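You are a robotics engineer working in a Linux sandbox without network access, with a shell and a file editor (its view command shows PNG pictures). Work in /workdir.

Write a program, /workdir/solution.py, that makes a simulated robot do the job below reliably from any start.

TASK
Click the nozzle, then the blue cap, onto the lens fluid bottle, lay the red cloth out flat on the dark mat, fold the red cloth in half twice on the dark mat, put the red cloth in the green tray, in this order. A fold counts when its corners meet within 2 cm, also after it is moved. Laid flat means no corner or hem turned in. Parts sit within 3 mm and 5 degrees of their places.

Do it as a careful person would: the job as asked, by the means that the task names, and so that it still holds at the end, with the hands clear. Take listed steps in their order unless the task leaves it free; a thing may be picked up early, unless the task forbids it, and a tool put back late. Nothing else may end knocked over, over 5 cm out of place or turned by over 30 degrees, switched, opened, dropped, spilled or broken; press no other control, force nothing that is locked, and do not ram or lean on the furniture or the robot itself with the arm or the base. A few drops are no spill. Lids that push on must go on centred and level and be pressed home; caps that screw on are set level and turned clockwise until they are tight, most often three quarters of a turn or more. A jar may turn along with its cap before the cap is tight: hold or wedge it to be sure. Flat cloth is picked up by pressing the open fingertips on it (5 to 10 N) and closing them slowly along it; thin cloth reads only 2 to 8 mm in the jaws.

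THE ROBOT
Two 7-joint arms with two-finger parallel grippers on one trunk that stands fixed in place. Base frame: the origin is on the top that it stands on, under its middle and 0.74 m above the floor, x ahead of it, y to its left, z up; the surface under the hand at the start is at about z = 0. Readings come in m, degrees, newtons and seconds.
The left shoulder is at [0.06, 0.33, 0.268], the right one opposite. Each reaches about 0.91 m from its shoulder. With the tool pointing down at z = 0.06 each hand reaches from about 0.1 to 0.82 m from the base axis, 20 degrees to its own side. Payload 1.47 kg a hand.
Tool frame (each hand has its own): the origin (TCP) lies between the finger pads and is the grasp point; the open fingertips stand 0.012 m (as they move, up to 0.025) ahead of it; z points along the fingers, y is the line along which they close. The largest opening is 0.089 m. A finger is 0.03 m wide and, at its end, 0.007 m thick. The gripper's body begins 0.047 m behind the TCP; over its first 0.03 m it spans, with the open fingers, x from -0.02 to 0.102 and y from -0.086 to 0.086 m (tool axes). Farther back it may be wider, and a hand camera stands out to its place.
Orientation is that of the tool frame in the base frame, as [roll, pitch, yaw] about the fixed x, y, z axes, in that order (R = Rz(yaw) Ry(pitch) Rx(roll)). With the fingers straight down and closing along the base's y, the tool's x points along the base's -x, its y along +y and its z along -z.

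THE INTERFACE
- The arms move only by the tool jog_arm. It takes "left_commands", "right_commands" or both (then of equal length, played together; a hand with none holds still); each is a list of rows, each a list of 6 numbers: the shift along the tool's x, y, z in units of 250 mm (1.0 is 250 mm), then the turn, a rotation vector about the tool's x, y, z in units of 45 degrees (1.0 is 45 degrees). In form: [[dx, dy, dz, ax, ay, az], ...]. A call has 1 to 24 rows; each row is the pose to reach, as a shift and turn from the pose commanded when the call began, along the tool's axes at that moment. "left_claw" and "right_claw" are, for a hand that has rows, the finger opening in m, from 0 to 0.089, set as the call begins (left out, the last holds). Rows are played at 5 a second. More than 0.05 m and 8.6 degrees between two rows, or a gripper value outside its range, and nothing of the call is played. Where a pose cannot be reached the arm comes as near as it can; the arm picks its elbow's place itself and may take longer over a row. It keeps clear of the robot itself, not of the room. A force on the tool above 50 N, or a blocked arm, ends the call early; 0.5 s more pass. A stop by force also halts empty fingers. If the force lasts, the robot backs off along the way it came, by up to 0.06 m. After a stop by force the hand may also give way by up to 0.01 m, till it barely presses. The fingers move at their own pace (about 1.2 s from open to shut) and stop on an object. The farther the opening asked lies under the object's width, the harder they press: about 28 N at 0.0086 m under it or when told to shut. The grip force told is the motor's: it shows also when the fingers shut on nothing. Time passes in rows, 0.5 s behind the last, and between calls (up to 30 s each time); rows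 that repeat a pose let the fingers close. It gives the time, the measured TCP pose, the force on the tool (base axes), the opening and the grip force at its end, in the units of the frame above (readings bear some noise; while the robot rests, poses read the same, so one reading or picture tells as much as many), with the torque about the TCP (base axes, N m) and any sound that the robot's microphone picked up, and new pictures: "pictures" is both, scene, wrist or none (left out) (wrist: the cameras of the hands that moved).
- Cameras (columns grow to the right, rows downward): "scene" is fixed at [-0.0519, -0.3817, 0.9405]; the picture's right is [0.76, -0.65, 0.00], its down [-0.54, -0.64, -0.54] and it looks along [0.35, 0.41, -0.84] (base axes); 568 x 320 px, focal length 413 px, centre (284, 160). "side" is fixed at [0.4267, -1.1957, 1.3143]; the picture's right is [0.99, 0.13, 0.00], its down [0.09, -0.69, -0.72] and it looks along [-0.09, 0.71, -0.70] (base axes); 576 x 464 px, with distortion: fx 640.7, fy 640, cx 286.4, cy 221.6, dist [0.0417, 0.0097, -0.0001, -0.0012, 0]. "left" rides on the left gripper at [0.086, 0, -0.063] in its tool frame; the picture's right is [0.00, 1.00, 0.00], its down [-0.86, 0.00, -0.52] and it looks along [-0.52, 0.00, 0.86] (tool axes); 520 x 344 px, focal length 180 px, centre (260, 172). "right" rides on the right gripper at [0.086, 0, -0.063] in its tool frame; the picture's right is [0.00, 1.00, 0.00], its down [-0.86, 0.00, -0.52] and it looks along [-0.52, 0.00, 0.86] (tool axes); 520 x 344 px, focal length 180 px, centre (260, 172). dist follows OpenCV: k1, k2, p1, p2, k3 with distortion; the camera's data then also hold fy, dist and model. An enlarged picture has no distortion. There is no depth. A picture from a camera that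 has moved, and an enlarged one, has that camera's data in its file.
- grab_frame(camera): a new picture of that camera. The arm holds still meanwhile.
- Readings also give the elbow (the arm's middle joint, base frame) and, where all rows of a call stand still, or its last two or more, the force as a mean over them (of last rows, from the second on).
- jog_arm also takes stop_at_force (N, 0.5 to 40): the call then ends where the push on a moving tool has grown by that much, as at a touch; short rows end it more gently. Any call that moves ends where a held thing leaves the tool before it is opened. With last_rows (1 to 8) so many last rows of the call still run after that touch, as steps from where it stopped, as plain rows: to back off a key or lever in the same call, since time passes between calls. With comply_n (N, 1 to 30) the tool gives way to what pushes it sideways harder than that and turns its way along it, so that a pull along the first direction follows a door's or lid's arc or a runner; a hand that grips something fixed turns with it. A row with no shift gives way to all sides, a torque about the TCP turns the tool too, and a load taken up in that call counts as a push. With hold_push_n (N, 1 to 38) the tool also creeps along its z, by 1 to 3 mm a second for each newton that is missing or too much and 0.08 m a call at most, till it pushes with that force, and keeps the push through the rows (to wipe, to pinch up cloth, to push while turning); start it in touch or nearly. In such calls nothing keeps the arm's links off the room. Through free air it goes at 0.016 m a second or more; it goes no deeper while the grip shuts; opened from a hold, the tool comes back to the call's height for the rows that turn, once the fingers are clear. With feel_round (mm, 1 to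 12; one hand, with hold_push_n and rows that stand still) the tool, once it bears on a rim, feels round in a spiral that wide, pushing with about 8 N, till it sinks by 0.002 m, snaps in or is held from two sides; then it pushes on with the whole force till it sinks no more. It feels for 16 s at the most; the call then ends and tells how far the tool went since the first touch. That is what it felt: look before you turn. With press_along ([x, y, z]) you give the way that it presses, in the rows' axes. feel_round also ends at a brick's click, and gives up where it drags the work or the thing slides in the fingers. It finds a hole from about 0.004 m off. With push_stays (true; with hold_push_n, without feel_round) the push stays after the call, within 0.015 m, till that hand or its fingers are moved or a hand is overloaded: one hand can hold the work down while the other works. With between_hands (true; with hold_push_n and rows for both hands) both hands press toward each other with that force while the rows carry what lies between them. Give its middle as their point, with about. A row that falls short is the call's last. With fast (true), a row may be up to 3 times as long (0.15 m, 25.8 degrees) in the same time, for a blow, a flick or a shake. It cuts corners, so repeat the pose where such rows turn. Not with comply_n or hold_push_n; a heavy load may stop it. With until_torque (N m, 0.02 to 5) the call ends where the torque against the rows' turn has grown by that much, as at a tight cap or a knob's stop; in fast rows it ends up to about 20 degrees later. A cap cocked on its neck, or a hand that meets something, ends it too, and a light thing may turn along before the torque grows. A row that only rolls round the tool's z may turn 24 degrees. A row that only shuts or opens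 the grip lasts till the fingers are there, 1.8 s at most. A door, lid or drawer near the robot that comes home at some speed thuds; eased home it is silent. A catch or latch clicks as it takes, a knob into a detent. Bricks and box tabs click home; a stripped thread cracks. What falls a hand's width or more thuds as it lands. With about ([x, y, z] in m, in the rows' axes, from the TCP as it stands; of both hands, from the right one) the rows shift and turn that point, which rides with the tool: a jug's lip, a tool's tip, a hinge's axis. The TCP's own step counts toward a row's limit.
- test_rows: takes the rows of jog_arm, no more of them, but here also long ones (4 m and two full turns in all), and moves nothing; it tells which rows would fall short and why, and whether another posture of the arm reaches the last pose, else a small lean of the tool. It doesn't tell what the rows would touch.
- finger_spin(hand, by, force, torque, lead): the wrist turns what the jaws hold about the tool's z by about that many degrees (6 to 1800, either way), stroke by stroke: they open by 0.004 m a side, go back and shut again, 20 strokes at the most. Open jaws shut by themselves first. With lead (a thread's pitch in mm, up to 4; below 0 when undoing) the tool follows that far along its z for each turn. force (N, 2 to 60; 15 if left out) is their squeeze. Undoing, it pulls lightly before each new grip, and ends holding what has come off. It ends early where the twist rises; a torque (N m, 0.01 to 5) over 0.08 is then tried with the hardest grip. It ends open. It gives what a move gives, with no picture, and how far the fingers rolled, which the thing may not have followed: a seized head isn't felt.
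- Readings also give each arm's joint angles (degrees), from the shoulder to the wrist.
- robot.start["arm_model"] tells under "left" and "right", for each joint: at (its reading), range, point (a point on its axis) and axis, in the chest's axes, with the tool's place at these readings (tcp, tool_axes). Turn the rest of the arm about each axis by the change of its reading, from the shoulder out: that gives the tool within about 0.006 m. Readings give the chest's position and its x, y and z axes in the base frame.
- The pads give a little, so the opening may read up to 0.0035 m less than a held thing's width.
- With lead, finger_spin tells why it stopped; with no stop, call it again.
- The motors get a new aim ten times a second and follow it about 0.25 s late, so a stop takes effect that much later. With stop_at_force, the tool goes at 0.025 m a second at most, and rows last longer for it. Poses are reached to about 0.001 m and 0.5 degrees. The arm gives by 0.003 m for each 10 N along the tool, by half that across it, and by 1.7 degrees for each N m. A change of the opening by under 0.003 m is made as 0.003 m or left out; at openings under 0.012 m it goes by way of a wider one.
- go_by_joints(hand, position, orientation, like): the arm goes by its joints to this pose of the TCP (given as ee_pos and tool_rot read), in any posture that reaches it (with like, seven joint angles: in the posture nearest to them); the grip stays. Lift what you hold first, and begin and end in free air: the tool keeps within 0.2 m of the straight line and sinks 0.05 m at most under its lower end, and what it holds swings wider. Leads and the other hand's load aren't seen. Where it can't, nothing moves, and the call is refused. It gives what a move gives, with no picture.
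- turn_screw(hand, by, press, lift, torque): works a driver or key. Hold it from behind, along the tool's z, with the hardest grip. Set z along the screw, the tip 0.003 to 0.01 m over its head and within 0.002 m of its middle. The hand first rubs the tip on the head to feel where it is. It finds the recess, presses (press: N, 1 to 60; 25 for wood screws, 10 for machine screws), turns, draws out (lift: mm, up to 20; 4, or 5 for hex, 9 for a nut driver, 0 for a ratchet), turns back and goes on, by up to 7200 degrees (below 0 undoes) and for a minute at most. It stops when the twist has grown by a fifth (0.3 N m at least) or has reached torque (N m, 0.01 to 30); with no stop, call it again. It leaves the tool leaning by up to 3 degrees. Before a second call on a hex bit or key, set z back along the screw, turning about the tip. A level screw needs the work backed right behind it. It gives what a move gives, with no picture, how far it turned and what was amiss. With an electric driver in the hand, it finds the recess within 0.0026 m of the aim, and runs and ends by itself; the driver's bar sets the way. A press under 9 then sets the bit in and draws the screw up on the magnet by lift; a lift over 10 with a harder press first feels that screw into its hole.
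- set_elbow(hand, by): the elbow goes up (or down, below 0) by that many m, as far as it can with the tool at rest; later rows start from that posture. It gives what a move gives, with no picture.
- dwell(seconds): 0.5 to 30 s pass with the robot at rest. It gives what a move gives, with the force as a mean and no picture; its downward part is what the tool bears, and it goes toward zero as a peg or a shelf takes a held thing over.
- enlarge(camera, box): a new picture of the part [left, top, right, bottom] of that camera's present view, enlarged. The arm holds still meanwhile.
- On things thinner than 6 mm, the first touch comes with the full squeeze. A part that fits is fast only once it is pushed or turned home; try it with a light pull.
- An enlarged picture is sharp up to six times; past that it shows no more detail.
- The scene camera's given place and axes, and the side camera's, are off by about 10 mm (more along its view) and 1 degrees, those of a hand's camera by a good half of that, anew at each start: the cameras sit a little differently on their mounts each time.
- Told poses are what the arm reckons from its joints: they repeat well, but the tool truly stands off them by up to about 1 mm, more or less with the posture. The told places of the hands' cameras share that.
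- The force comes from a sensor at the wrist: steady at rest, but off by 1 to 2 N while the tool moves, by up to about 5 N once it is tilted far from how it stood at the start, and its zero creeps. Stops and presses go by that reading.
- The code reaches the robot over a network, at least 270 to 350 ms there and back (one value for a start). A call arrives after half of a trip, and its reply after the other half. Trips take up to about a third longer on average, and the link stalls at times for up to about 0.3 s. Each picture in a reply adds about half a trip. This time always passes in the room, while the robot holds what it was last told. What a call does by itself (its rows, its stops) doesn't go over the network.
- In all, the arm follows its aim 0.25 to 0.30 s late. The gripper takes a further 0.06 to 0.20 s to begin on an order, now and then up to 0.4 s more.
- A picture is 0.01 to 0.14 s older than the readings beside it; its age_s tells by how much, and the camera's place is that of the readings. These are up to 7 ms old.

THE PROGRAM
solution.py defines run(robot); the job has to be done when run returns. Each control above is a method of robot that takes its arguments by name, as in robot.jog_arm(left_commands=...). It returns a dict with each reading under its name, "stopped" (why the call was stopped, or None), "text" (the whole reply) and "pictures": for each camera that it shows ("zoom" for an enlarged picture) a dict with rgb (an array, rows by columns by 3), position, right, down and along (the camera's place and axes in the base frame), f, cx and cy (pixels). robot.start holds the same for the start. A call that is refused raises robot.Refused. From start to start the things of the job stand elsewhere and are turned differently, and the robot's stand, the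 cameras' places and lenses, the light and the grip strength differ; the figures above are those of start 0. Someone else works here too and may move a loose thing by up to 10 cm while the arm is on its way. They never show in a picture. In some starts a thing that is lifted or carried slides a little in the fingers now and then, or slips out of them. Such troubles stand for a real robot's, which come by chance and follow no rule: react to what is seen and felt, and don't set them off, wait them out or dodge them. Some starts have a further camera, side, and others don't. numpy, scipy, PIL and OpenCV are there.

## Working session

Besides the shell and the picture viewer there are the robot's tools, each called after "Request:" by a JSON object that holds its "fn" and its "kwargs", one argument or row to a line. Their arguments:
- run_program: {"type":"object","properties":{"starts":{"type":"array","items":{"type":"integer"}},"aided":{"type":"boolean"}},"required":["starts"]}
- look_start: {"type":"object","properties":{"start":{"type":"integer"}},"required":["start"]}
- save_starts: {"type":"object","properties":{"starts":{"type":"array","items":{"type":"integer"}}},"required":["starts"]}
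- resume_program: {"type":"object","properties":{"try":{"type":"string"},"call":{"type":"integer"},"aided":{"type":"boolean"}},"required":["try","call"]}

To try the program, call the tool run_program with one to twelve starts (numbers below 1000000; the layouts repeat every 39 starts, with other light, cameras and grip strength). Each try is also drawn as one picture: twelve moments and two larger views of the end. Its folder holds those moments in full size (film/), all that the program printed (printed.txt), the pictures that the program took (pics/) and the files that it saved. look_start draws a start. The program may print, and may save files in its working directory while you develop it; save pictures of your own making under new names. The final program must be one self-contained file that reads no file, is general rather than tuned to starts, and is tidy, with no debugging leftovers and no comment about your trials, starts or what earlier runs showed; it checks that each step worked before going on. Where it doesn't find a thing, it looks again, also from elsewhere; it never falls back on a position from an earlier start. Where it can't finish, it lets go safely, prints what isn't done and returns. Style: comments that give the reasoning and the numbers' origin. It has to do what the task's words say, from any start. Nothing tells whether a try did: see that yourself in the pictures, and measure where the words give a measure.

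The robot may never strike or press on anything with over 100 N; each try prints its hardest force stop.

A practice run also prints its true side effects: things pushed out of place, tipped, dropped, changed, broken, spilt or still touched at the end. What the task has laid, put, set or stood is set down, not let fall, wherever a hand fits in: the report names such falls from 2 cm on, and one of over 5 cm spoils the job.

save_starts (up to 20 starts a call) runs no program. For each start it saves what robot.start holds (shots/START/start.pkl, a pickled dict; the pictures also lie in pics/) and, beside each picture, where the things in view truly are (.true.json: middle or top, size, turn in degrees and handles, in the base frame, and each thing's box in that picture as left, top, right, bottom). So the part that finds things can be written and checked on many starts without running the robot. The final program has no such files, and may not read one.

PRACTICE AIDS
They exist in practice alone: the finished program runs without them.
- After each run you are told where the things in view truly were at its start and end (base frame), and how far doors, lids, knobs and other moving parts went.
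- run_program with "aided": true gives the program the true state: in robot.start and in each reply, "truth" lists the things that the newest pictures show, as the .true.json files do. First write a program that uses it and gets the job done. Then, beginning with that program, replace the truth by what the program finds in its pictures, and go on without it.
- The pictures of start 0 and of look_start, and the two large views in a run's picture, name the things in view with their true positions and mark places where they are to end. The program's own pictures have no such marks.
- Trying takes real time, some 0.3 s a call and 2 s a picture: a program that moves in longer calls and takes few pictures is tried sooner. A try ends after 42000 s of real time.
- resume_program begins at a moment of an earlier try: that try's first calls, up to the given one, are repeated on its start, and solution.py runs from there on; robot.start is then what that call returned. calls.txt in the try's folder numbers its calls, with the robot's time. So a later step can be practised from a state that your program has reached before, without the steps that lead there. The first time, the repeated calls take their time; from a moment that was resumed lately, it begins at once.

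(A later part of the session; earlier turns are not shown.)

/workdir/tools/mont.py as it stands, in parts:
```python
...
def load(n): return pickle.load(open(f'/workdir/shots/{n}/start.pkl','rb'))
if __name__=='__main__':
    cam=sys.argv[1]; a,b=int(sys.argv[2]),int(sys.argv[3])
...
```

View /workdir/views/m_scene_0.png

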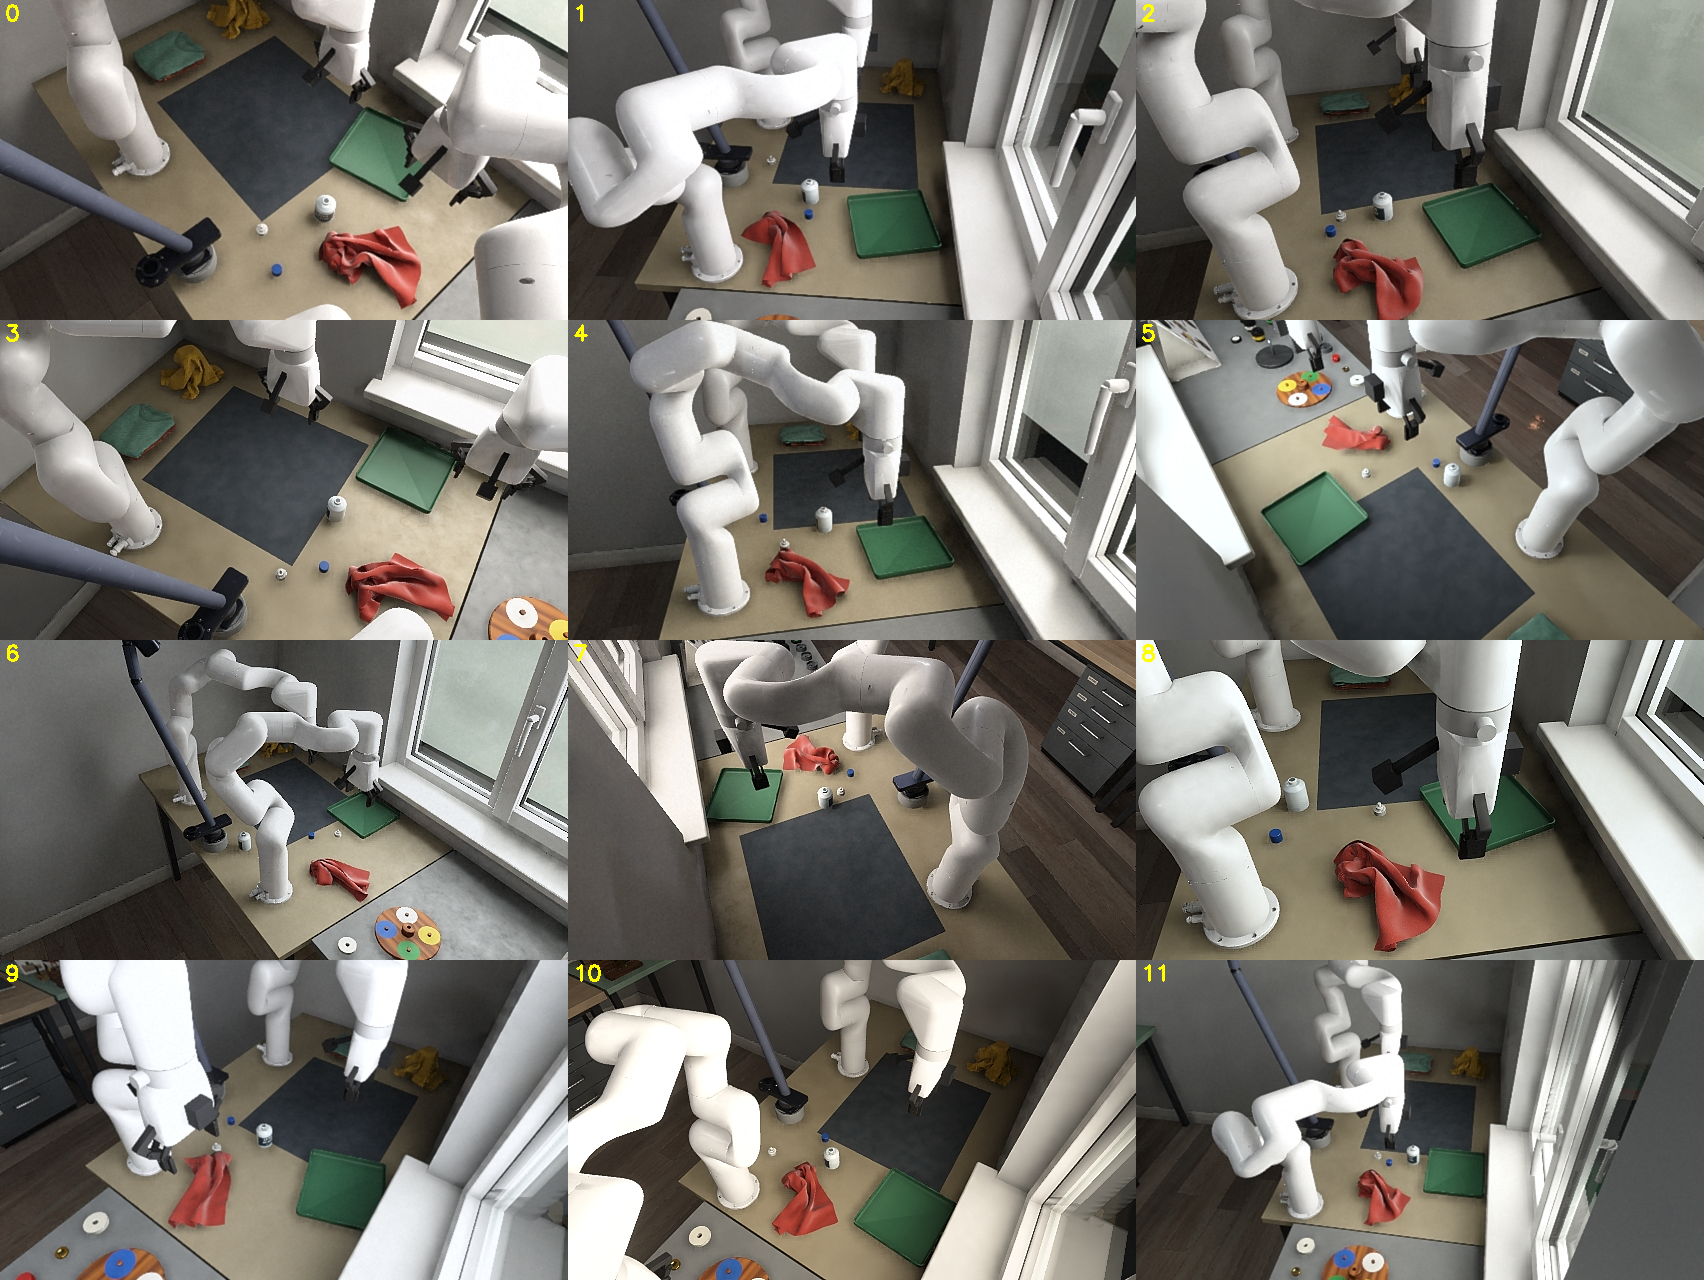

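View /workdir/views/m_scene_12.png

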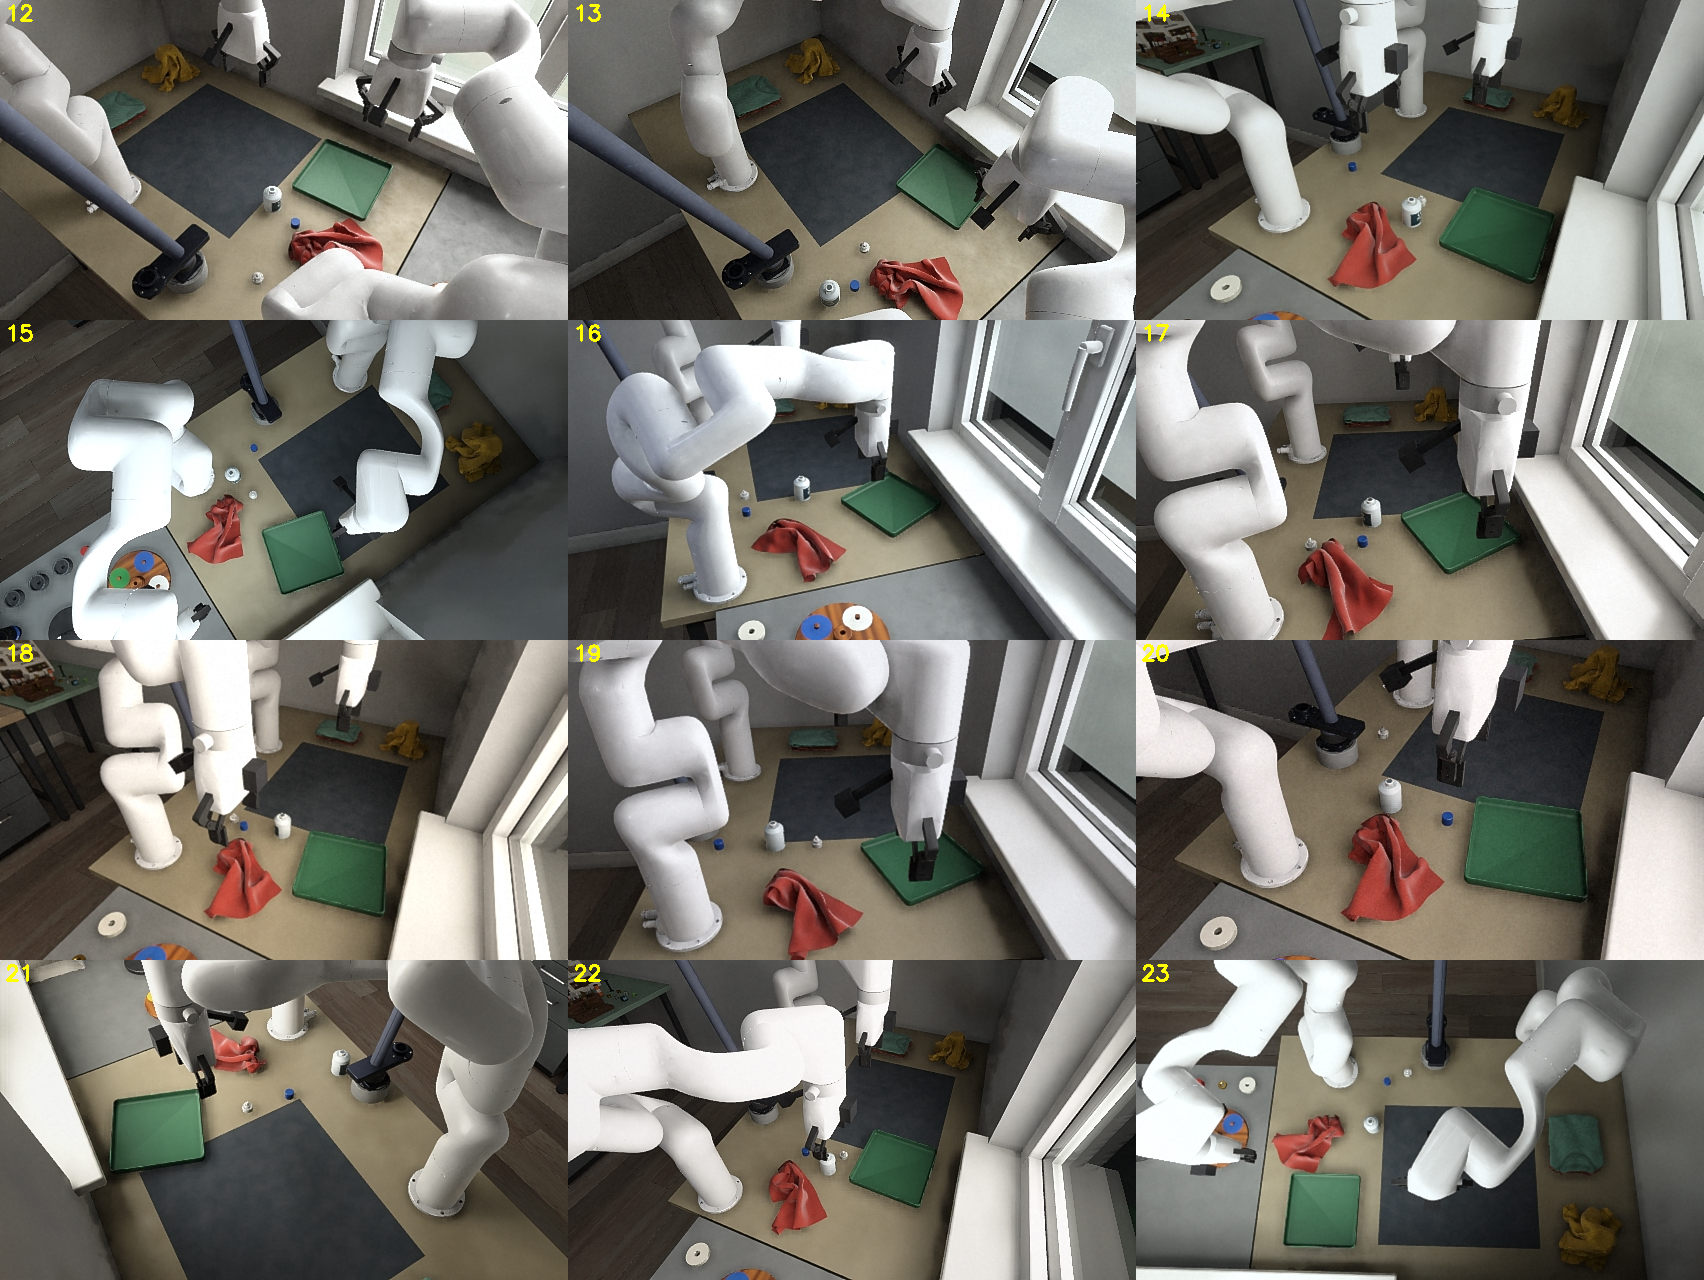

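View /workdir/views/m_scene_24.png

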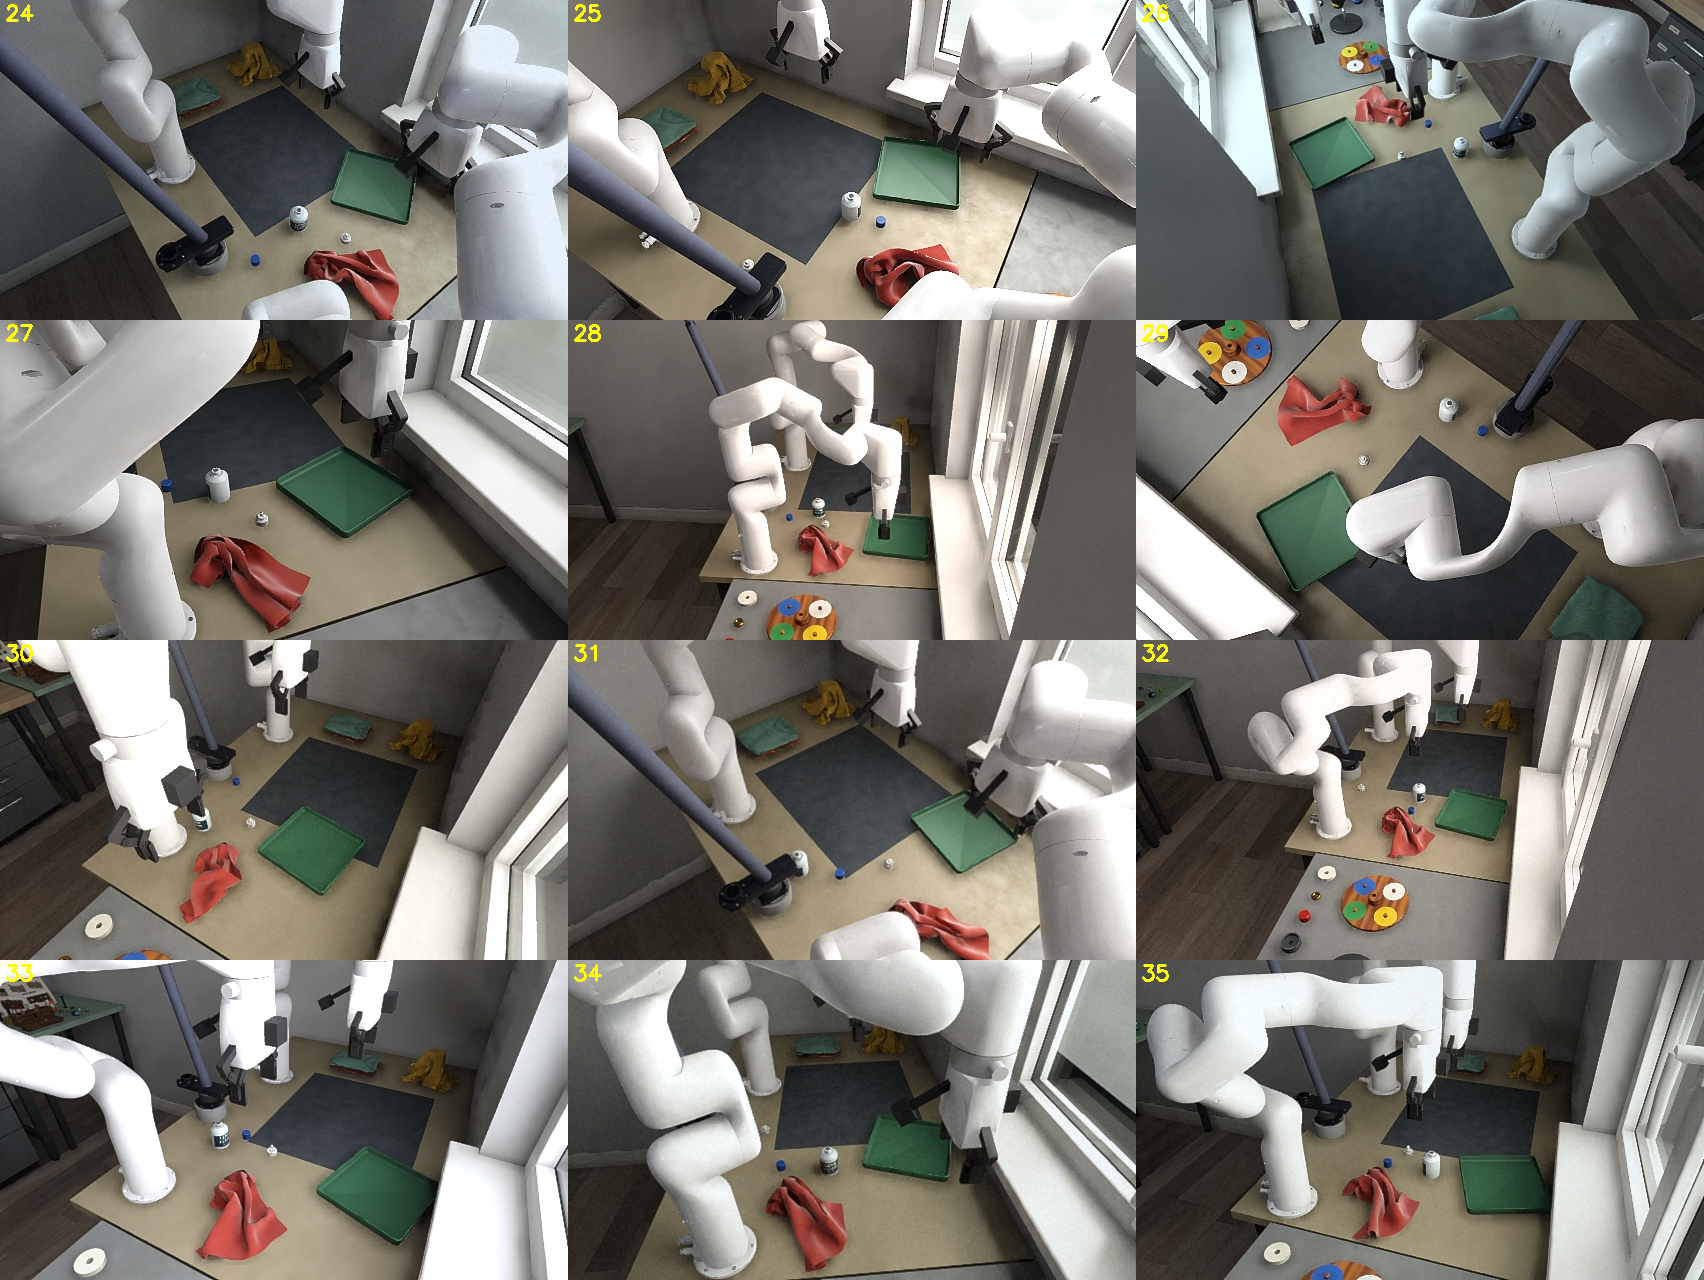

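```bash
cd /workdir; python3 - <<'E'
import json,pickle,glob,numpy as np
np.set_printoptions(precision=3,suppress=True)
names={}
for n in range(40):
    s=pickle.load(open(f'/workdir/shots/{n}/start.pkl','rb'))
    T={}
    for f in glob.glob(f'/workdir/shots/{n}/pics/*.true.json'):
        for t in json.load(open(f))['things']: T[t['name']]=t; names[t['name']]=names.get(t['name'],0)+1
    P=s['pictures']
    print(n,'L',s['left_ee_pos'],s['left_tool_rot'],'R',s['right_ee_pos'],s['right_tool_rot'],'sc',P['scene']['position'],P['scene']['rgb'].shape[:2],round(P['scene']['f']),'dist' in P['scene'],'wr',P['left']['rgb'].shape[:2],P['left']['f'],P['right']['f'],'dist' in P['left'], s['chest position'])
print(names)
E
```

```text
0 L [0.4615, 0.0343, 0.2431] [-180.0, 0.0, 180.0] R [0.3753, -0.2702, 0.3238] [180.0, 0.0, -180.0] sc [-0.052 -0.382  0.941] (320, 568) 413 False wr (344, 520) 180.4 180.4 False [0.0001, -0.0, 0.2678]
1 L [0.3849, 0.0749, 0.3271] [-180.0, 0.1, -179.8] R [0.373, -0.275, 0.3014] [-179.9, 0.1, 179.9] sc [ 0.461 -1.003  0.905] (320, 568) 440 False wr (344, 520) 180.4 180.4 False [0.0, 0.0001, 0.2681]
2 L [0.4623, 0.0077, 0.3025] [179.9, -0.1, 179.9] R [0.4093, -0.4456, 0.348] [-180.0, 0.0, 180.0] sc [ 0.241 -0.866  0.654] (320, 568) 351 False wr (344, 520) 180.4 180.4 False [0.0002, -0.0, 0.268]
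3 L [0.388, 0.0518, 0.3022] [-179.8, 0.1, 180.0] R [0.4386, -0.3566, 0.2716] [180.0, 0.0, -180.0] sc [-0.146 -0.256  0.937] (320, 568) 396 False wr (344, 520) 180.4 180.4 False [-0.0002, -0.0001, 0.2679]
4 L [0.4626, 0.0101, 0.2747] [180.0, 0.0, 180.0] R [0.4355, -0.3997, 0.2807] [-179.9, -0.1, -180.0] sc [ 0.264 -1.158  0.797] (320, 568) 440 False wr (344, 520) 180.4 180.4 False [-0.0001, -0.0001, 0.268]
5 L [0.3166, 0.0491, 0.3731] [180.0, 0.0, -180.0] R [0.3547, -0.2968, 0.3417] [180.0, 0.0, -179.9] sc [0.595 0.494 0.872] (320, 568) 358 False wr (344, 520) 180.4 180.4 False [0.0, 0.0001, 0.2679]
6 L [0.3873, -0.058, 0.2993] [-179.9, 0.1, -180.0] R [0.3504, -0.4031, 0.3375] [-180.0, 0.0, 180.0] sc [-0.483 -1.192  1.2  ] (320, 568) 440 False wr (344, 520) 180.4 180.4 False [-0.0001, -0.0, 0.268]
7 L [0.462, 0.0265, 0.3588] [180.0, 0.1, -179.9] R [0.428, -0.4907, 0.3592] [180.0, 0.0, 180.0] sc [0.452 0.579 0.916] (320, 568) 339 False wr (344, 520) 180.4 180.4 False [-0.0, 0.0001, 0.268]
8 L [0.318, 0.0398, 0.3696] [-180.0, 0.0, -180.0] R [0.4145, -0.4271, 0.2795] [-180.0, 0.0, 180.0] sc [ 0.294 -0.815  0.679] (320, 568) 440 False wr (344, 520) 180.4 180.4 False [0.0, -0.0001, 0.2679]
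9 L [0.5345, -0.0041, 0.2848] [180.0, 0.0, -180.0] R [0.4048, -0.4098, 0.3644] [-180.0, 0.0, 180.0] sc [ 0.721 -0.608  0.768] (320, 568) 326 False wr (344, 520) 180.4 180.4 False [-0.0, 0.0002, 0.2679]
10 L [0.463, 0.0064, 0.3318] [180.0, 0.1, -179.9] R [0.2576, -0.6782, 0.2987] [-180.0, 0.0, 180.0] sc [ 0.645 -0.637  1.012] (320, 568) 370 False wr (344, 520) 180.4 180.4 False [0.0, 0.0, 0.2679]
11 L [0.3169, 0.0456, 0.3732] [180.0, -0.1, -179.8] R [0.3782, -0.2661, 0.325] [180.0, 0.0, -179.9] sc [ 0.612 -1.249  1.246] (320, 568) 440 False wr (344, 520) 180.4 180.4 False [0.0001, 0.0001, 0.268]
12 L [0.3176, 0.0444, 0.3729] [-180.0, 0.1, -179.9] R [0.3769, -0.2684, 0.3486] [-180.0, 0.0, -180.0] sc [-0.19  -0.405  0.841] (320, 568) 376 False wr (344, 520) 180.4 180.4 False [-0.0001, -0.0001, 0.2679]
13 L [0.4627, 0.0198, 0.3575] [180.0, 0.0, -180.0] R [0.3423, -0.3121, 0.3711] [179.9, 0.2, -179.9] sc [-0.082 -0.414  0.954] (320, 568) 372 False wr (344, 520) 180.4 180.4 False [0.0001, 0.0, 0.268]
14 L [0.4621, -0.0261, 0.3122] [180.0, 0.0, 180.0] R [0.3545, -0.2972, 0.3564] [-180.0, 0.0, -179.9] sc [ 0.656 -0.722  0.635] (320, 568) 339 False wr (344, 520) 180.4 180.4 False [-0.0001, -0.0001, 0.2681]
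15 L [0.4626, -0.0098, 0.2718] [-180.0, 0.0, -179.9] R [0.4292, -0.4803, 0.358] [180.0, 0.0, -180.0] sc [ 0.382 -0.18   1.11 ] (320, 568) 326 False wr (344, 520) 180.4 180.4 False [0.0001, -0.0001, 0.268]
16 L [0.3181, 0.0391, 0.3736] [-180.0, 0.0, -179.9] R [0.4423, -0.3115, 0.274] [-180.0, 0.0, -179.9] sc [ 0.153 -1.124  0.83 ] (320, 568) 440 False wr (344, 520) 180.4 180.4 False [-0.0, 0.0001, 0.2679]
17 L [0.3812, 0.0911, 0.3354] [179.9, 0.0, -179.9] R [0.4644, -0.3974, 0.3138] [-180.0, -0.1, 179.9] sc [ 0.343 -0.788  0.629] (320, 568) 361 False wr (344, 520) 180.4 180.4 False [-0.0, 0.0002, 0.2682]
18 L [0.4618, 0.0149, 0.3423] [179.9, 0.0, 179.8] R [0.3937, -0.4026, 0.3288] [-180.0, 0.1, -180.0] sc [ 0.628 -0.714  0.686] (320, 568) 315 False wr (344, 520) 180.4 180.4 False [-0.0, -0.0001, 0.2682]
19 L [0.3897, 0.0384, 0.306] [-179.9, 0.1, -179.9] R [0.4678, -0.4694, 0.291] [-180.0, 0.0, -179.9] sc [ 0.347 -0.895  0.641] (320, 568) 391 False wr (344, 520) 180.4 180.4 False [-0.0, 0.0001, 0.268]
20 L [0.3804, 0.0913, 0.3661] [-180.0, -0.1, 179.9] R [0.4021, -0.2818, 0.3434] [-179.9, 0.0, 179.9] sc [ 0.522 -0.695  0.691] (320, 568) 437 False wr (344, 520) 180.4 180.4 False [-0.0, -0.0, 0.2679]
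21 L [0.4627, 0.0111, 0.3276] [-180.0, 0.1, -179.9] R [0.4093, -0.4201, 0.3013] [-180.0, 0.0, -180.0] sc [0.604 0.556 0.912] (320, 568) 440 False wr (344, 520) 180.4 180.4 False [0.0001, 0.0001, 0.268]
22 L [0.389, 0.0478, 0.3363] [-180.0, 0.0, -179.9] R [0.3964, -0.2391, 0.3059] [-179.9, 0.0, -180.0] sc [ 0.595 -0.587  0.771] (320, 568) 297 False wr (344, 520) 180.4 180.4 False [0.0001, 0.0001, 0.2679]
23 L [0.4625, -0.0135, 0.3224] [180.0, 0.0, 180.0] R [0.4044, -0.4968, 0.2994] [180.0, 0.0, -180.0] sc [ 0.507 -0.029  1.136] (320, 568) 347 False wr (344, 520) 180.4 180.4 False [0.0002, -0.0001, 0.2682]
24 L [0.3862, 0.0648, 0.3159] [-179.9, 0.0, -180.0] R [0.3701, -0.2781, 0.3535] [180.0, 0.0, 180.0] sc [-0.114 -0.475  0.891] (320, 568) 370 False wr (344, 520) 180.4 180.4 False [0.0001, 0.0001, 0.2681]
25 L [0.3756, 0.1107, 0.3404] [179.9, 0.0, 180.0] R [0.3965, -0.2392, 0.2688] [180.0, 0.1, 180.0] sc [-0.205 -0.351  0.839] (320, 568) 406 False wr (344, 520) 180.4 180.4 False [-0.0, 0.0, 0.2678]
26 L [0.3189, 0.0286, 0.3738] [-180.0, 0.1, 180.0] R [0.4683, -0.4253, 0.2992] [-180.0, 0.0, 180.0] sc [0.495 0.554 0.934] (320, 568) 340 False wr (344, 520) 180.4 180.4 False [0.0001, -0.0, 0.268]
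27 L [0.3772, 0.1067, 0.3182] [179.9, 0.0, -179.9] R [0.4187, -0.299, 0.2894] [180.0, 0.0, -179.9] sc [ 0.139 -0.774  0.627] (320, 568) 440 False wr (344, 520) 180.4 180.4 False [0.0003, -0.0, 0.268]
28 L [0.3895, 0.0386, 0.2865] [-180.0, 0.0, -179.9] R [0.4858, -0.4363, 0.2732] [-179.9, 0.0, -179.9] sc [ 0.512 -1.424  1.047] (320, 568) 440 False wr (344, 520) 180.4 180.4 False [0.0001, 0.0001, 0.2679]
29 L [0.4616, -0.0346, 0.2424] [180.0, -0.1, -180.0] R [0.4478, -0.4711, 0.3703] [180.0, 0.1, -179.9] sc [0.484 0.07  1.11 ] (320, 568) 438 False wr (344, 520) 180.4 180.4 False [-0.0, -0.0001, 0.2681]
30 L [0.3174, -0.0451, 0.3738] [-179.9, 0.1, -179.9] R [0.3609, -0.4879, 0.3734] [180.0, 0.0, -180.0] sc [ 0.648 -0.689  0.726] (320, 568) 316 False wr (344, 520) 180.4 180.4 False [0.0001, -0.0, 0.2682]
31 L [0.39, 0.0313, 0.3209] [180.0, -0.1, 180.0] R [0.3555, -0.2959, 0.3532] [180.0, 0.0, -179.9] sc [-0.139 -0.485  0.892] (320, 568) 381 False wr (344, 520) 180.4 180.4 False [0.0, -0.0001, 0.2679]
32 L [0.4623, 0.0206, 0.3303] [-180.0, 0.0, 180.0] R [0.3667, -0.2816, 0.3656] [179.9, 0.0, -179.9] sc [ 0.627 -1.404  1.086] (320, 568) 440 False wr (344, 520) 180.4 180.4 False [-0.0001, 0.0, 0.268]
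33 L [0.463, 0.0021, 0.323] [180.0, 0.1, -179.9] R [0.362, -0.2892, 0.3397] [-180.0, 0.1, -180.0] sc [ 0.65  -0.743  0.627] (320, 568) 348 False wr (344, 520) 180.4 180.4 False [-0.0, 0.0001, 0.2679]
34 L [0.3785, 0.1005, 0.2947] [-180.0, 0.0, 180.0] R [0.4884, -0.3966, 0.2993] [180.0, 0.0, 180.0] sc [ 0.31  -0.762  0.654] (320, 568) 350 False wr (344, 520) 180.4 180.4 False [0.0002, -0.0, 0.2681]
35 L [0.3884, 0.0486, 0.2838] [-180.0, 0.1, 180.0] R [0.3838, -0.2586, 0.3119] [-180.0, 0.0, -180.0] sc [ 0.613 -1.048  0.788] (320, 568) 440 False wr (344, 520) 180.4 180.4 False [0.0001, -0.0001, 0.268]
36 L [0.3878, 0.054, 0.3322] [-179.8, 0.1, 180.0] R [0.4379, -0.3744, 0.318] [179.8, 0.2, 179.7] sc [ 0.576 -0.799  0.636] (320, 568) 333 False wr (344, 520) 180.4 180.4 False [-0.0, 0.0, 0.268]
37 L [0.3829, 0.0804, 0.3125] [180.0, 0.0, -179.9] R [0.3771, -0.2682, 0.3532] [-180.0, 0.0, 180.0] sc [-0.212 -0.484  0.845] (320, 568) 430 False wr (344, 520) 180.4 180.4 False [0.0, -0.0001, 0.2679]
38 L [0.379, 0.0981, 0.3587] [-180.0, -0.1, -179.9] R [0.3766, -0.268, 0.3342] [180.0, 0.0, 180.0] sc [-0.396 -0.455  1.126] (320, 568) 440 False wr (344, 520) 180.4 180.4 False [0.0001, -0.0, 0.2679]
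39 L [0.3816, 0.0879, 0.3512] [180.0, 0.0, -179.9] R [0.351, -0.3018, 0.3368] [-180.0, 0.0, 180.0] sc [-0.104 -0.485  0.846] (320, 568) 381 False wr (344, 520) 180.4 180.4 False [0.0001, 0.0, 0.2679]
{'lens fluid bottle': 160, 'white dropper nozzle': 160, 'blue dropper cap': 160, 'red cloth': 160, 'dark mat': 160, 'cloth tray': 160, 'green tray': 160, 'pegged wooden platter': 104, 'window handle': 28, 'nylon glide ring': 28, 'iron carousel foot': 4, 'red spindle knob': 4, 'grey lens cup': 4, 'brass collar': 4, 'yellow-taped lens': 4, 'blue-taped lens': 4}
```

```bash
cd /workdir; mkdir -p dev; cat > dev/lib0.py <<'E'
import numpy as np, cv2, pickle, json, time
from scipy.spatial.transform import Rotation as Rot
np.set_printoptions(precision=4, suppress=True, linewidth=160)
HANDS=('left','right')
def down(yaw, tilt=0.0):
    """fingers down; tool x (camera side) along azimuth yaw; tilt>0 turns the fingers toward tool +x"""
    return (Rot.from_euler('xyz',[180,0,yaw],degrees=True)*Rot.from_euler('y',tilt,degrees=True)).as_matrix()
class Rig:
    def __init__(s, robot):
        s.robot=robot; s.r=robot.start; s.n=0; s.truth=robot.start.get('truth')
        s.cmd={h:s.pose(h) for h in HANDS}
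    def pose(s,h):
        return np.array(s.r[h+'_ee_pos'],float), Rot.from_euler('xyz',s.r[h+'_tool_rot'],degrees=True).as_matrix()
    def take(s,r):
        s.r=r
        if r.get('truth'): s.truth=r['truth']
        return r
    def thing(s,name):
        return [t for t in s.truth if t['name']==name][0]
    def rows(s,h,poses):
        p0,R0=s.cmd[h]
        return [[*map(float,R0.T@(p-p0)/0.25),*map(float,Rot.from_matrix(R0.T@R).as_rotvec(degrees=True)/45)] for p,R in poses]
    def play(s,paths,claws=None,**kw):
        n=len(next(iter(paths.values())))
        for i in range(0,n,24):
            a=dict(kw)
            for h,P in paths.items():
                a[h+'_commands']=s.rows(h,P[i:i+24])
                if claws and h in claws and i==0: a[h+'_claw']=float(claws[h])
            r=s.take(s.robot.jog_arm(**a))
            for h,P in paths.items():
                want=P[i:i+24][-1]; p,R=s.pose(h)
                off=np.linalg.norm(p-want[0]); ang=np.degrees(Rot.from_matrix(R.T@want[1]).magnitude())
                if r['stopped'] or off>0.004 or ang>2 or 'hold_push_n' in kw:
                    s.cmd[h]=(p,R)
                    if 'hold_push_n' not in kw and not r['stopped']: print('SHORT',h,off,ang,r['text'][:300])
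                else: s.cmd[h]=want
            if r['stopped']: return r
        return r
    def go(s,claws=None,v=0.2,w=40,hold=0,stop={},**goals):
        goals={h:(g if isinstance(g,list) else [g]) for h,g in goals.items()}
        paths={h:[] for h in goals}; cur={h:s.cmd[h] for h in goals}
        for k in range(len(next(iter(goals.values())))):
            n=1; seg={}
            for h in goals:
                p,R=goals[h][k]; p0,R0=cur[h]
                p=p0 if p is None else np.array(p,float); R=R0 if R is None else R
                rv=Rot.from_matrix(R0.T@R).as_rotvec()
                n=max(n,int(np.ceil(np.linalg.norm(p-p0)/(v*0.2))),int(np.ceil(np.degrees(np.linalg.norm(rv))/(w*0.2))))
                seg[h]=(p0,R0,p,rv); cur[h]=(p,R)
            for h,(p0,R0,p,rv) in seg.items():
                paths[h]+=[(p0+(p-p0)*t,R0@Rot.from_rotvec(rv*t).as_matrix()) for t in np.arange(1,n+1)/n]
        for h in paths: paths[h]+=[paths[h][-1]]*hold
        return s.play(paths,claws,**stop)
    def grip(s,h,w,n=1,**kw):
        return s.play({h:[s.cmd[h]]*n},{h:w},**kw)
    def pic(s,cam):
        r=s.take(s.robot.grab_frame(camera=cam)); return r['pictures'][cam]
    def zoom(s,cam,box):
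        r=s.take(s.robot.enlarge(camera=cam,box=[int(b) for b in box])); return r['pictures']['zoom']
    def show(s,tag=''):
        r=s.r
        print(tag,'t',r['time'],*[f"| {h[0]} {r[h+'_ee_pos']} F{r[h+'_contact_force']} w{r[h+'_grip_width']} g{r[h+'_grasp_force']}" for h in HANDS],r['stopped'] or '')
def project(pic,P):
    d=np.asarray(P,float)-pic['position']; z=d@pic['along']
    return np.stack([pic['cx']+pic['f']*(d@pic['right'])/z, pic['cy']+pic['f']*(d@pic['down'])/z],-1)
def look_at(s,cam,P,zoom=6):
    pic=s.pic(cam); u,v=project(pic,P); H,W=pic['rgb'].shape[:2]; w,h=W/zoom,H/zoom
    l=np.clip(u-w/2,0,W-w); t=np.clip(v-h/2,0,H-h)
    return s.zoom(cam,[l,t,l+w,t+h])
E
cat > dev/e1.py <<'E'
def run(robot):
    s=Rig(robot)
    print(json.dumps(s.truth)[:300])
    B=np.array(s.thing('lens fluid bottle')['centre']); N=np.array(s.thing('white dropper nozzle')['centre']); C=np.array(s.thing('blue dropper cap')['centre'])
    t0=time.time()
    r=s.go(left=([0.35,0.3,0.3],down(-90)))
    print(r['text']); print(r.keys(), time.time()-t0)
    r=s.go(right=([B[0]+0.04,B[1],0.15],down(180)))
    print(r['text'],time.time()-t0)
    z=look_at(s,'right',B+[0,0,0.01],4); print(s.r['text']); print({k:(v if k!='rgb' else v.shape) for k,v in z.items()},time.time()-t0)
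    r=s.go(right=([N[0]+0.06,N[1],0.08],down(150)))
    z=look_at(s,'right',N,6)
    r=s.go(right=([C[0]+0.06,C[1],0.08],down(150)))
    z=look_at(s,'right',C,6)
    r=s.go(right=([C[0]+0.06,C[1],0.2],down(150)))
    print(r['text'],time.time()-t0)
    for cam in ('scene','side'):
        for P in (N,B): z=look_at(s,cam,P,6)
    print(time.time()-t0)
    s.cmd['right']=s.pose('right')
    for tgt in ([0.0,0,0.2],[-0.05,0.0,0.1],[0.06,0.2,0.2],[0.3,0.3,0.1],[0.5,0.3,0.02],[0.6,0.25,0.02],[0.2,0.4,0.02],[0.4,0.4,0.02]):
        r=robot.test_rows(right_commands=s.rows('right',[(np.array(tgt),down(90))]))
        print(tgt,r['text'],[k for k in r.keys()])
E
cat dev/lib0.py dev/e1.py > solution.py
```

```text
(no output)
```

Request:
{"fn": "run_program", "kwargs": {
  "starts": [0],
  "aided": true
}}

```text
start 0: the program crashed; ended at 18 s after 19 calls; force stops 0; side effects: none; picture: runs/003_start0/film.png
truly, at the start (base frame, m): lens fluid bottle middle [0.31, -0.103, 0.037], turned -63.0 degrees; white dropper nozzle middle [0.166, -0.038, 0.014], turned 156.0 degrees; blue dropper cap middle [0.131, -0.139, 0.01], turned -75.0 degrees; red cloth middle [0.303, -0.249, 0.016], its own corners [[0.217, -0.185, 0.01], [0.269, -0.231, 0.001], [0.283, -0.377, 0.001], [0.428, -0.242, 0.001]], 31% lying open; dark mat top [0.405, 0.23, 0.0], turned 90.0 degrees; cloth tray top [0.554, -0.075, 0.004], turned -73.0 degrees; green tray middle [0.554, -0.075, 0.011], turned -73.0 degrees; pegged wooden platter middle [0.305, -0.57, 0.019], turned -90.0 degrees
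truly, at the end (base frame, m): lens fluid bottle middle [0.31, -0.103, 0.037], turned -63.0 degrees; white dropper nozzle middle [0.166, -0.038, 0.014], turned 156.0 degrees; blue dropper cap middle [0.131, -0.139, 0.01], turned -75.0 degrees; red cloth middle [0.303, -0.249, 0.016], its own corners [[0.217, -0.185, 0.01], [0.269, -0.231, 0.001], [0.283, -0.377, 0.001], [0.428, -0.242, 0.001]], 31% lying open; dark mat top [0.405, 0.23, 0.0], turned 90.0 degrees; cloth tray top [0.554, -0.075, 0.004], turned -73.0 degrees; folded green t-shirt middle [0.305, 0.601, 0.03], turned -89.0 degrees; nylon glide ring middle [0.12, -0.495, 0.006], turned 90.0 degrees; green tray middle [0.554, -0.075, 0.011], turned -73.0 degrees; folded orange t-shirt middle [0.311, 0.607, 0.01], turned -91.0 degrees
 5.5
left_ee_pos: [0.35, 0.2997, 0.3003]
left_tool_rot: [-180.0, 0.0, -90.0]
left_contact_force: [0.1, 0.1, -0.2]
left_wrist_torque: [-0.02, 0.02, -0.01]
left_grip_width: 0.0889
left_grasp_force: 0.0
left_joint angles: [5.3, -37.1, 0.4, 137.6, 0.3, 79.5, -84.4]
left_elbow: [-0.0751, 0.3419, 0.533]
right_ee_pos: [0.3499, -0.1041, 0.15]
right_tool_rot: [-179.8, -0.1, -180.0]
right_contact_force: [-0.4, -0.2, -0.1]
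right_wrist_torque: [0.04, -0.07, 0.0]
right_grip_width: 0.0889
right_grasp_force: 0.1
right_joint angles: [89.4, -20.5, -50.3, 143.9, -20.3, 51.5, -126.0]
right_elbow: [0.1, -0.402, 0.5539]
right joints allow a turn about the tool's z of: [320.0, -80.0]
chest position: [0.0001, -0.0, 0.2678]
chest axes: [[1.0, 0.0, 0.0], [0.0, 1.0, 0.0], [0.0, 0.0, 1.0]] 3.7963297367095947
4.00 times; it has an f, cx and cy of its own
{'position': array([ 0.2637, -0.1032,  0.2131]), 'right': array([-0.0016,  1.    ,  0.0004]), 'down': array([0.8555, 0.0013, 0.5179]), 'along': array([ 0.5179,  0.0011, -0.8555]), 'f': 721.8, 'cx': 260.0, 'cy': 376.0, 'age_s': 0.044, 'rgb': (344, 520, 3)} 5.470374345779419
time: 13.7
left_ee_pos: [0.3501, 0.2997, 0.3002]
left_tool_rot: [179.9, 0.0, -90.0]
left_contact_force: [0.2, 0.2, -0.1]
left_wrist_torque: [-0.03, 0.03, 0.0]
left_grip_width: 0.0889
left_grasp_force: 0.0
left_joint angles: [5.3, -37.1, 0.4, 137.6, 0.3, 79.6, -84.4]
left_elbow: [-0.074, 0.3422, 0.5331]
right_ee_pos: [0.1911, -0.1393, 0.2007]
right_tool_rot: [179.7, 0.2, 150.1]
right_contact_force: [0.1, -0.4, 0.1]
right_wrist_torque: [0.06, 0.02, 0.0]
right_grip_width: 0.0889
right_grasp_force: 0.0
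right_joint angles: [81.4, -54.7, -22.0, 160.5, -18.9, 72.7, -76.2]
right_elbow: [0.048, -0.542, 0.4771]
right joints allow a turn about the tool's z of: [330.0, -150.0]
chest position: [0.0001, -0.0, 0.2678]
chest axes: [[1.0, 0.0, 0.0], [0.0, 1.0, 0.0], [0.0, 0.0, 1.0]] 12.302955150604248
19.601954698562622
Traceback (most recent call last):
  File "solution.py", line 90, in run
    s.cmd['right']=s.pose('right')
                   ~~~~~~^^^^^^^^^
  File "solution.py", line 13, in pose
    return np.array(s.r[h+'_ee_pos'],float), Rot.from_euler('xyz',s.r[h+'_tool_rot'],degrees=True).as_matrix()
                    ~~~^^^^^^^^^^^^^
KeyError: 'right_ee_pos'
```

```bash
cd /workdir; ls runs/003_start0 runs/003_start0/pics runs/003_start0/film; cat runs/003_start0/calls.txt | cut -c1-200; head -c 1500 runs/003_start0/printed.txt
cat > tools/sheet.py <<'E'
import sys,cv2,numpy as np,glob,os
def sheet(files,out,cols=3,w=520):
    ims=[]
    for f in files:
        im=cv2.imread(f) if isinstance(f,str) else f
        im=cv2.resize(im,(w,int(w*im.shape[0]/im.shape[1])),interpolation=cv2.INTER_AREA)
        if isinstance(f,str): cv2.putText(im,os.path.basename(f)[:-4],(4,14),0,0.45,(0,255,255),1)
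        ims.append(im)
    rows=[]
    for i in range(0,len(ims),cols):
        r=ims[i:i+cols]; h=max(x.shape[0] for x in r)
        r=[np.pad(x,((0,h-x.shape[0]),(0,0),(0,0))) for x in r]
        while len(r)<cols: r.append(np.zeros_like(r[0]))
        rows.append(np.hstack(r))
    cv2.imwrite(out,np.vstack(rows))
if __name__=='__main__':
    cols=int(sys.argv[1]); w=int(sys.argv[2])
    sheet(sys.argv[3:],'/workdir/views/s.png',cols,w)
E
python3 tools/sheet.py 3 520 runs/003_start0/pics/*zoom*.png
```

```text
runs/003_start0:
calls.txt
film
film.png
pics
printed.txt
solution.py

runs/003_start0/film:
00_0s.png
01_0s.png
02_5s.png
03_5s.png
04_11s.png
05_11s.png
06_14s.png
07_14s.png
08_15s.png
09_15s.png
10_18s.png
11_18s.png

runs/003_start0/pics:
000_left.json
000_left.png
000_right.json
000_right.png
000_scene.json
000_scene.png
000_side.json
000_side.png
004_right.json
004_right.png
005_zoom.json
005_zoom.png
007_right.json
007_right.png
008_zoom.json
008_zoom.png
011_right.json
011_right.png
012_zoom.json
012_zoom.png
014_scene.json
014_scene.png
015_zoom.json
015_zoom.png
016_scene.json
016_scene.png
017_zoom.json
017_zoom.png
018_side.json
018_side.png
019_zoom.json
019_zoom.png
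020_side.json
020_side.png
021_zoom.json
021_zoom.png
1 3.1 s jog_arm
2 5.5 s jog_arm
3 5.8 s grab_frame
4 6.3 s enlarge
5 8.2 s jog_arm
6 8.7 s grab_frame
7 9.2 s enlarge
8 11.2 s jog_arm
9 11.6 s grab_frame
10 12.1 s enlarge
11 13.7 s jog_arm
12 14.1 s grab_frame
13 14.7 s enlarge
14 15.2 s grab_frame
15 15.7 s enlarge
16 16.2 s grab_frame
17 16.8 s enlarge
18 17.4 s grab_frame
19 17.9 s enlarge
[{"name": "lens fluid bottle", "centre": [0.31, -0.103, 0.037], "size": [0.048, 0.048, 0.074], "yaw": -63.0, "tilt": 0, "foot_top_z": [0.0, 0.074]}, {"name": "white dropper nozzle", "centre": [0.166, -0.038, 0.014], "size": [0.027, 0.027, 0.028], "yaw": 156.0, "tilt": 0, "foot_top_z": [0.0, 0.028]},
time: 3.1
left_ee_pos: [0.3495, 0.3003, 0.3]
left_tool_rot: [180.0, -0.2, -89.8]
left_contact_force: [0.5, 0.4, -0.6]
left_wrist_torque: [-0.05, 0.07, 0.0]
left_grip_width: 0.0889
left_grasp_force: 0.0
left_joint angles: [5.3, -37.3, 0.3, 137.8, 0.4, 79.5, -84.4]
left_elbow: [-0.0751, 0.3419, 0.533]
right_ee_pos: [0.3754, -0.2701, 0.3237]
right_tool_rot: [180.0, 0.0, -180.0]
right_contact_force: [0.1, 0.0, 0.0]
right_wrist_torque: [0.0, 0.01, 0.0]
right_grip_width: 0.0889
right_grasp_force: 0.0
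right_joint angles: [72.1, -46.4, -40.9, 127.8, -28.3, 90.6, -139.0]
right_elbow: [0.0361, -0.517, 0.499]
left joints allow a turn about the tool's z of: [180.0, -340.0]
chest position: [0.0001, -0.0, 0.2678]
chest axes: [[1.0, 0.0, 0.0], [0.0, 1.0, 0.0], [0.0, 0.0, 1.0]]
dict_keys(['stopped', 'text', 'time', 'left_ee_pos', 'left_tool_rot', 'left_contact_force', 'left_wrist_torque', 'left_grip_width', 'left_grasp_force', 'left_joint angles', 'left_elbow', 'right_ee_pos', 'right_tool_rot', 'right_contact_force', 'right_wrist_torque', 'right_grip_width', 'right_grasp_force', 'right_joint angles', 'right_elbow', "left joints allow a turn about the tool's z of", 'chest position', 'chest axes', 
```

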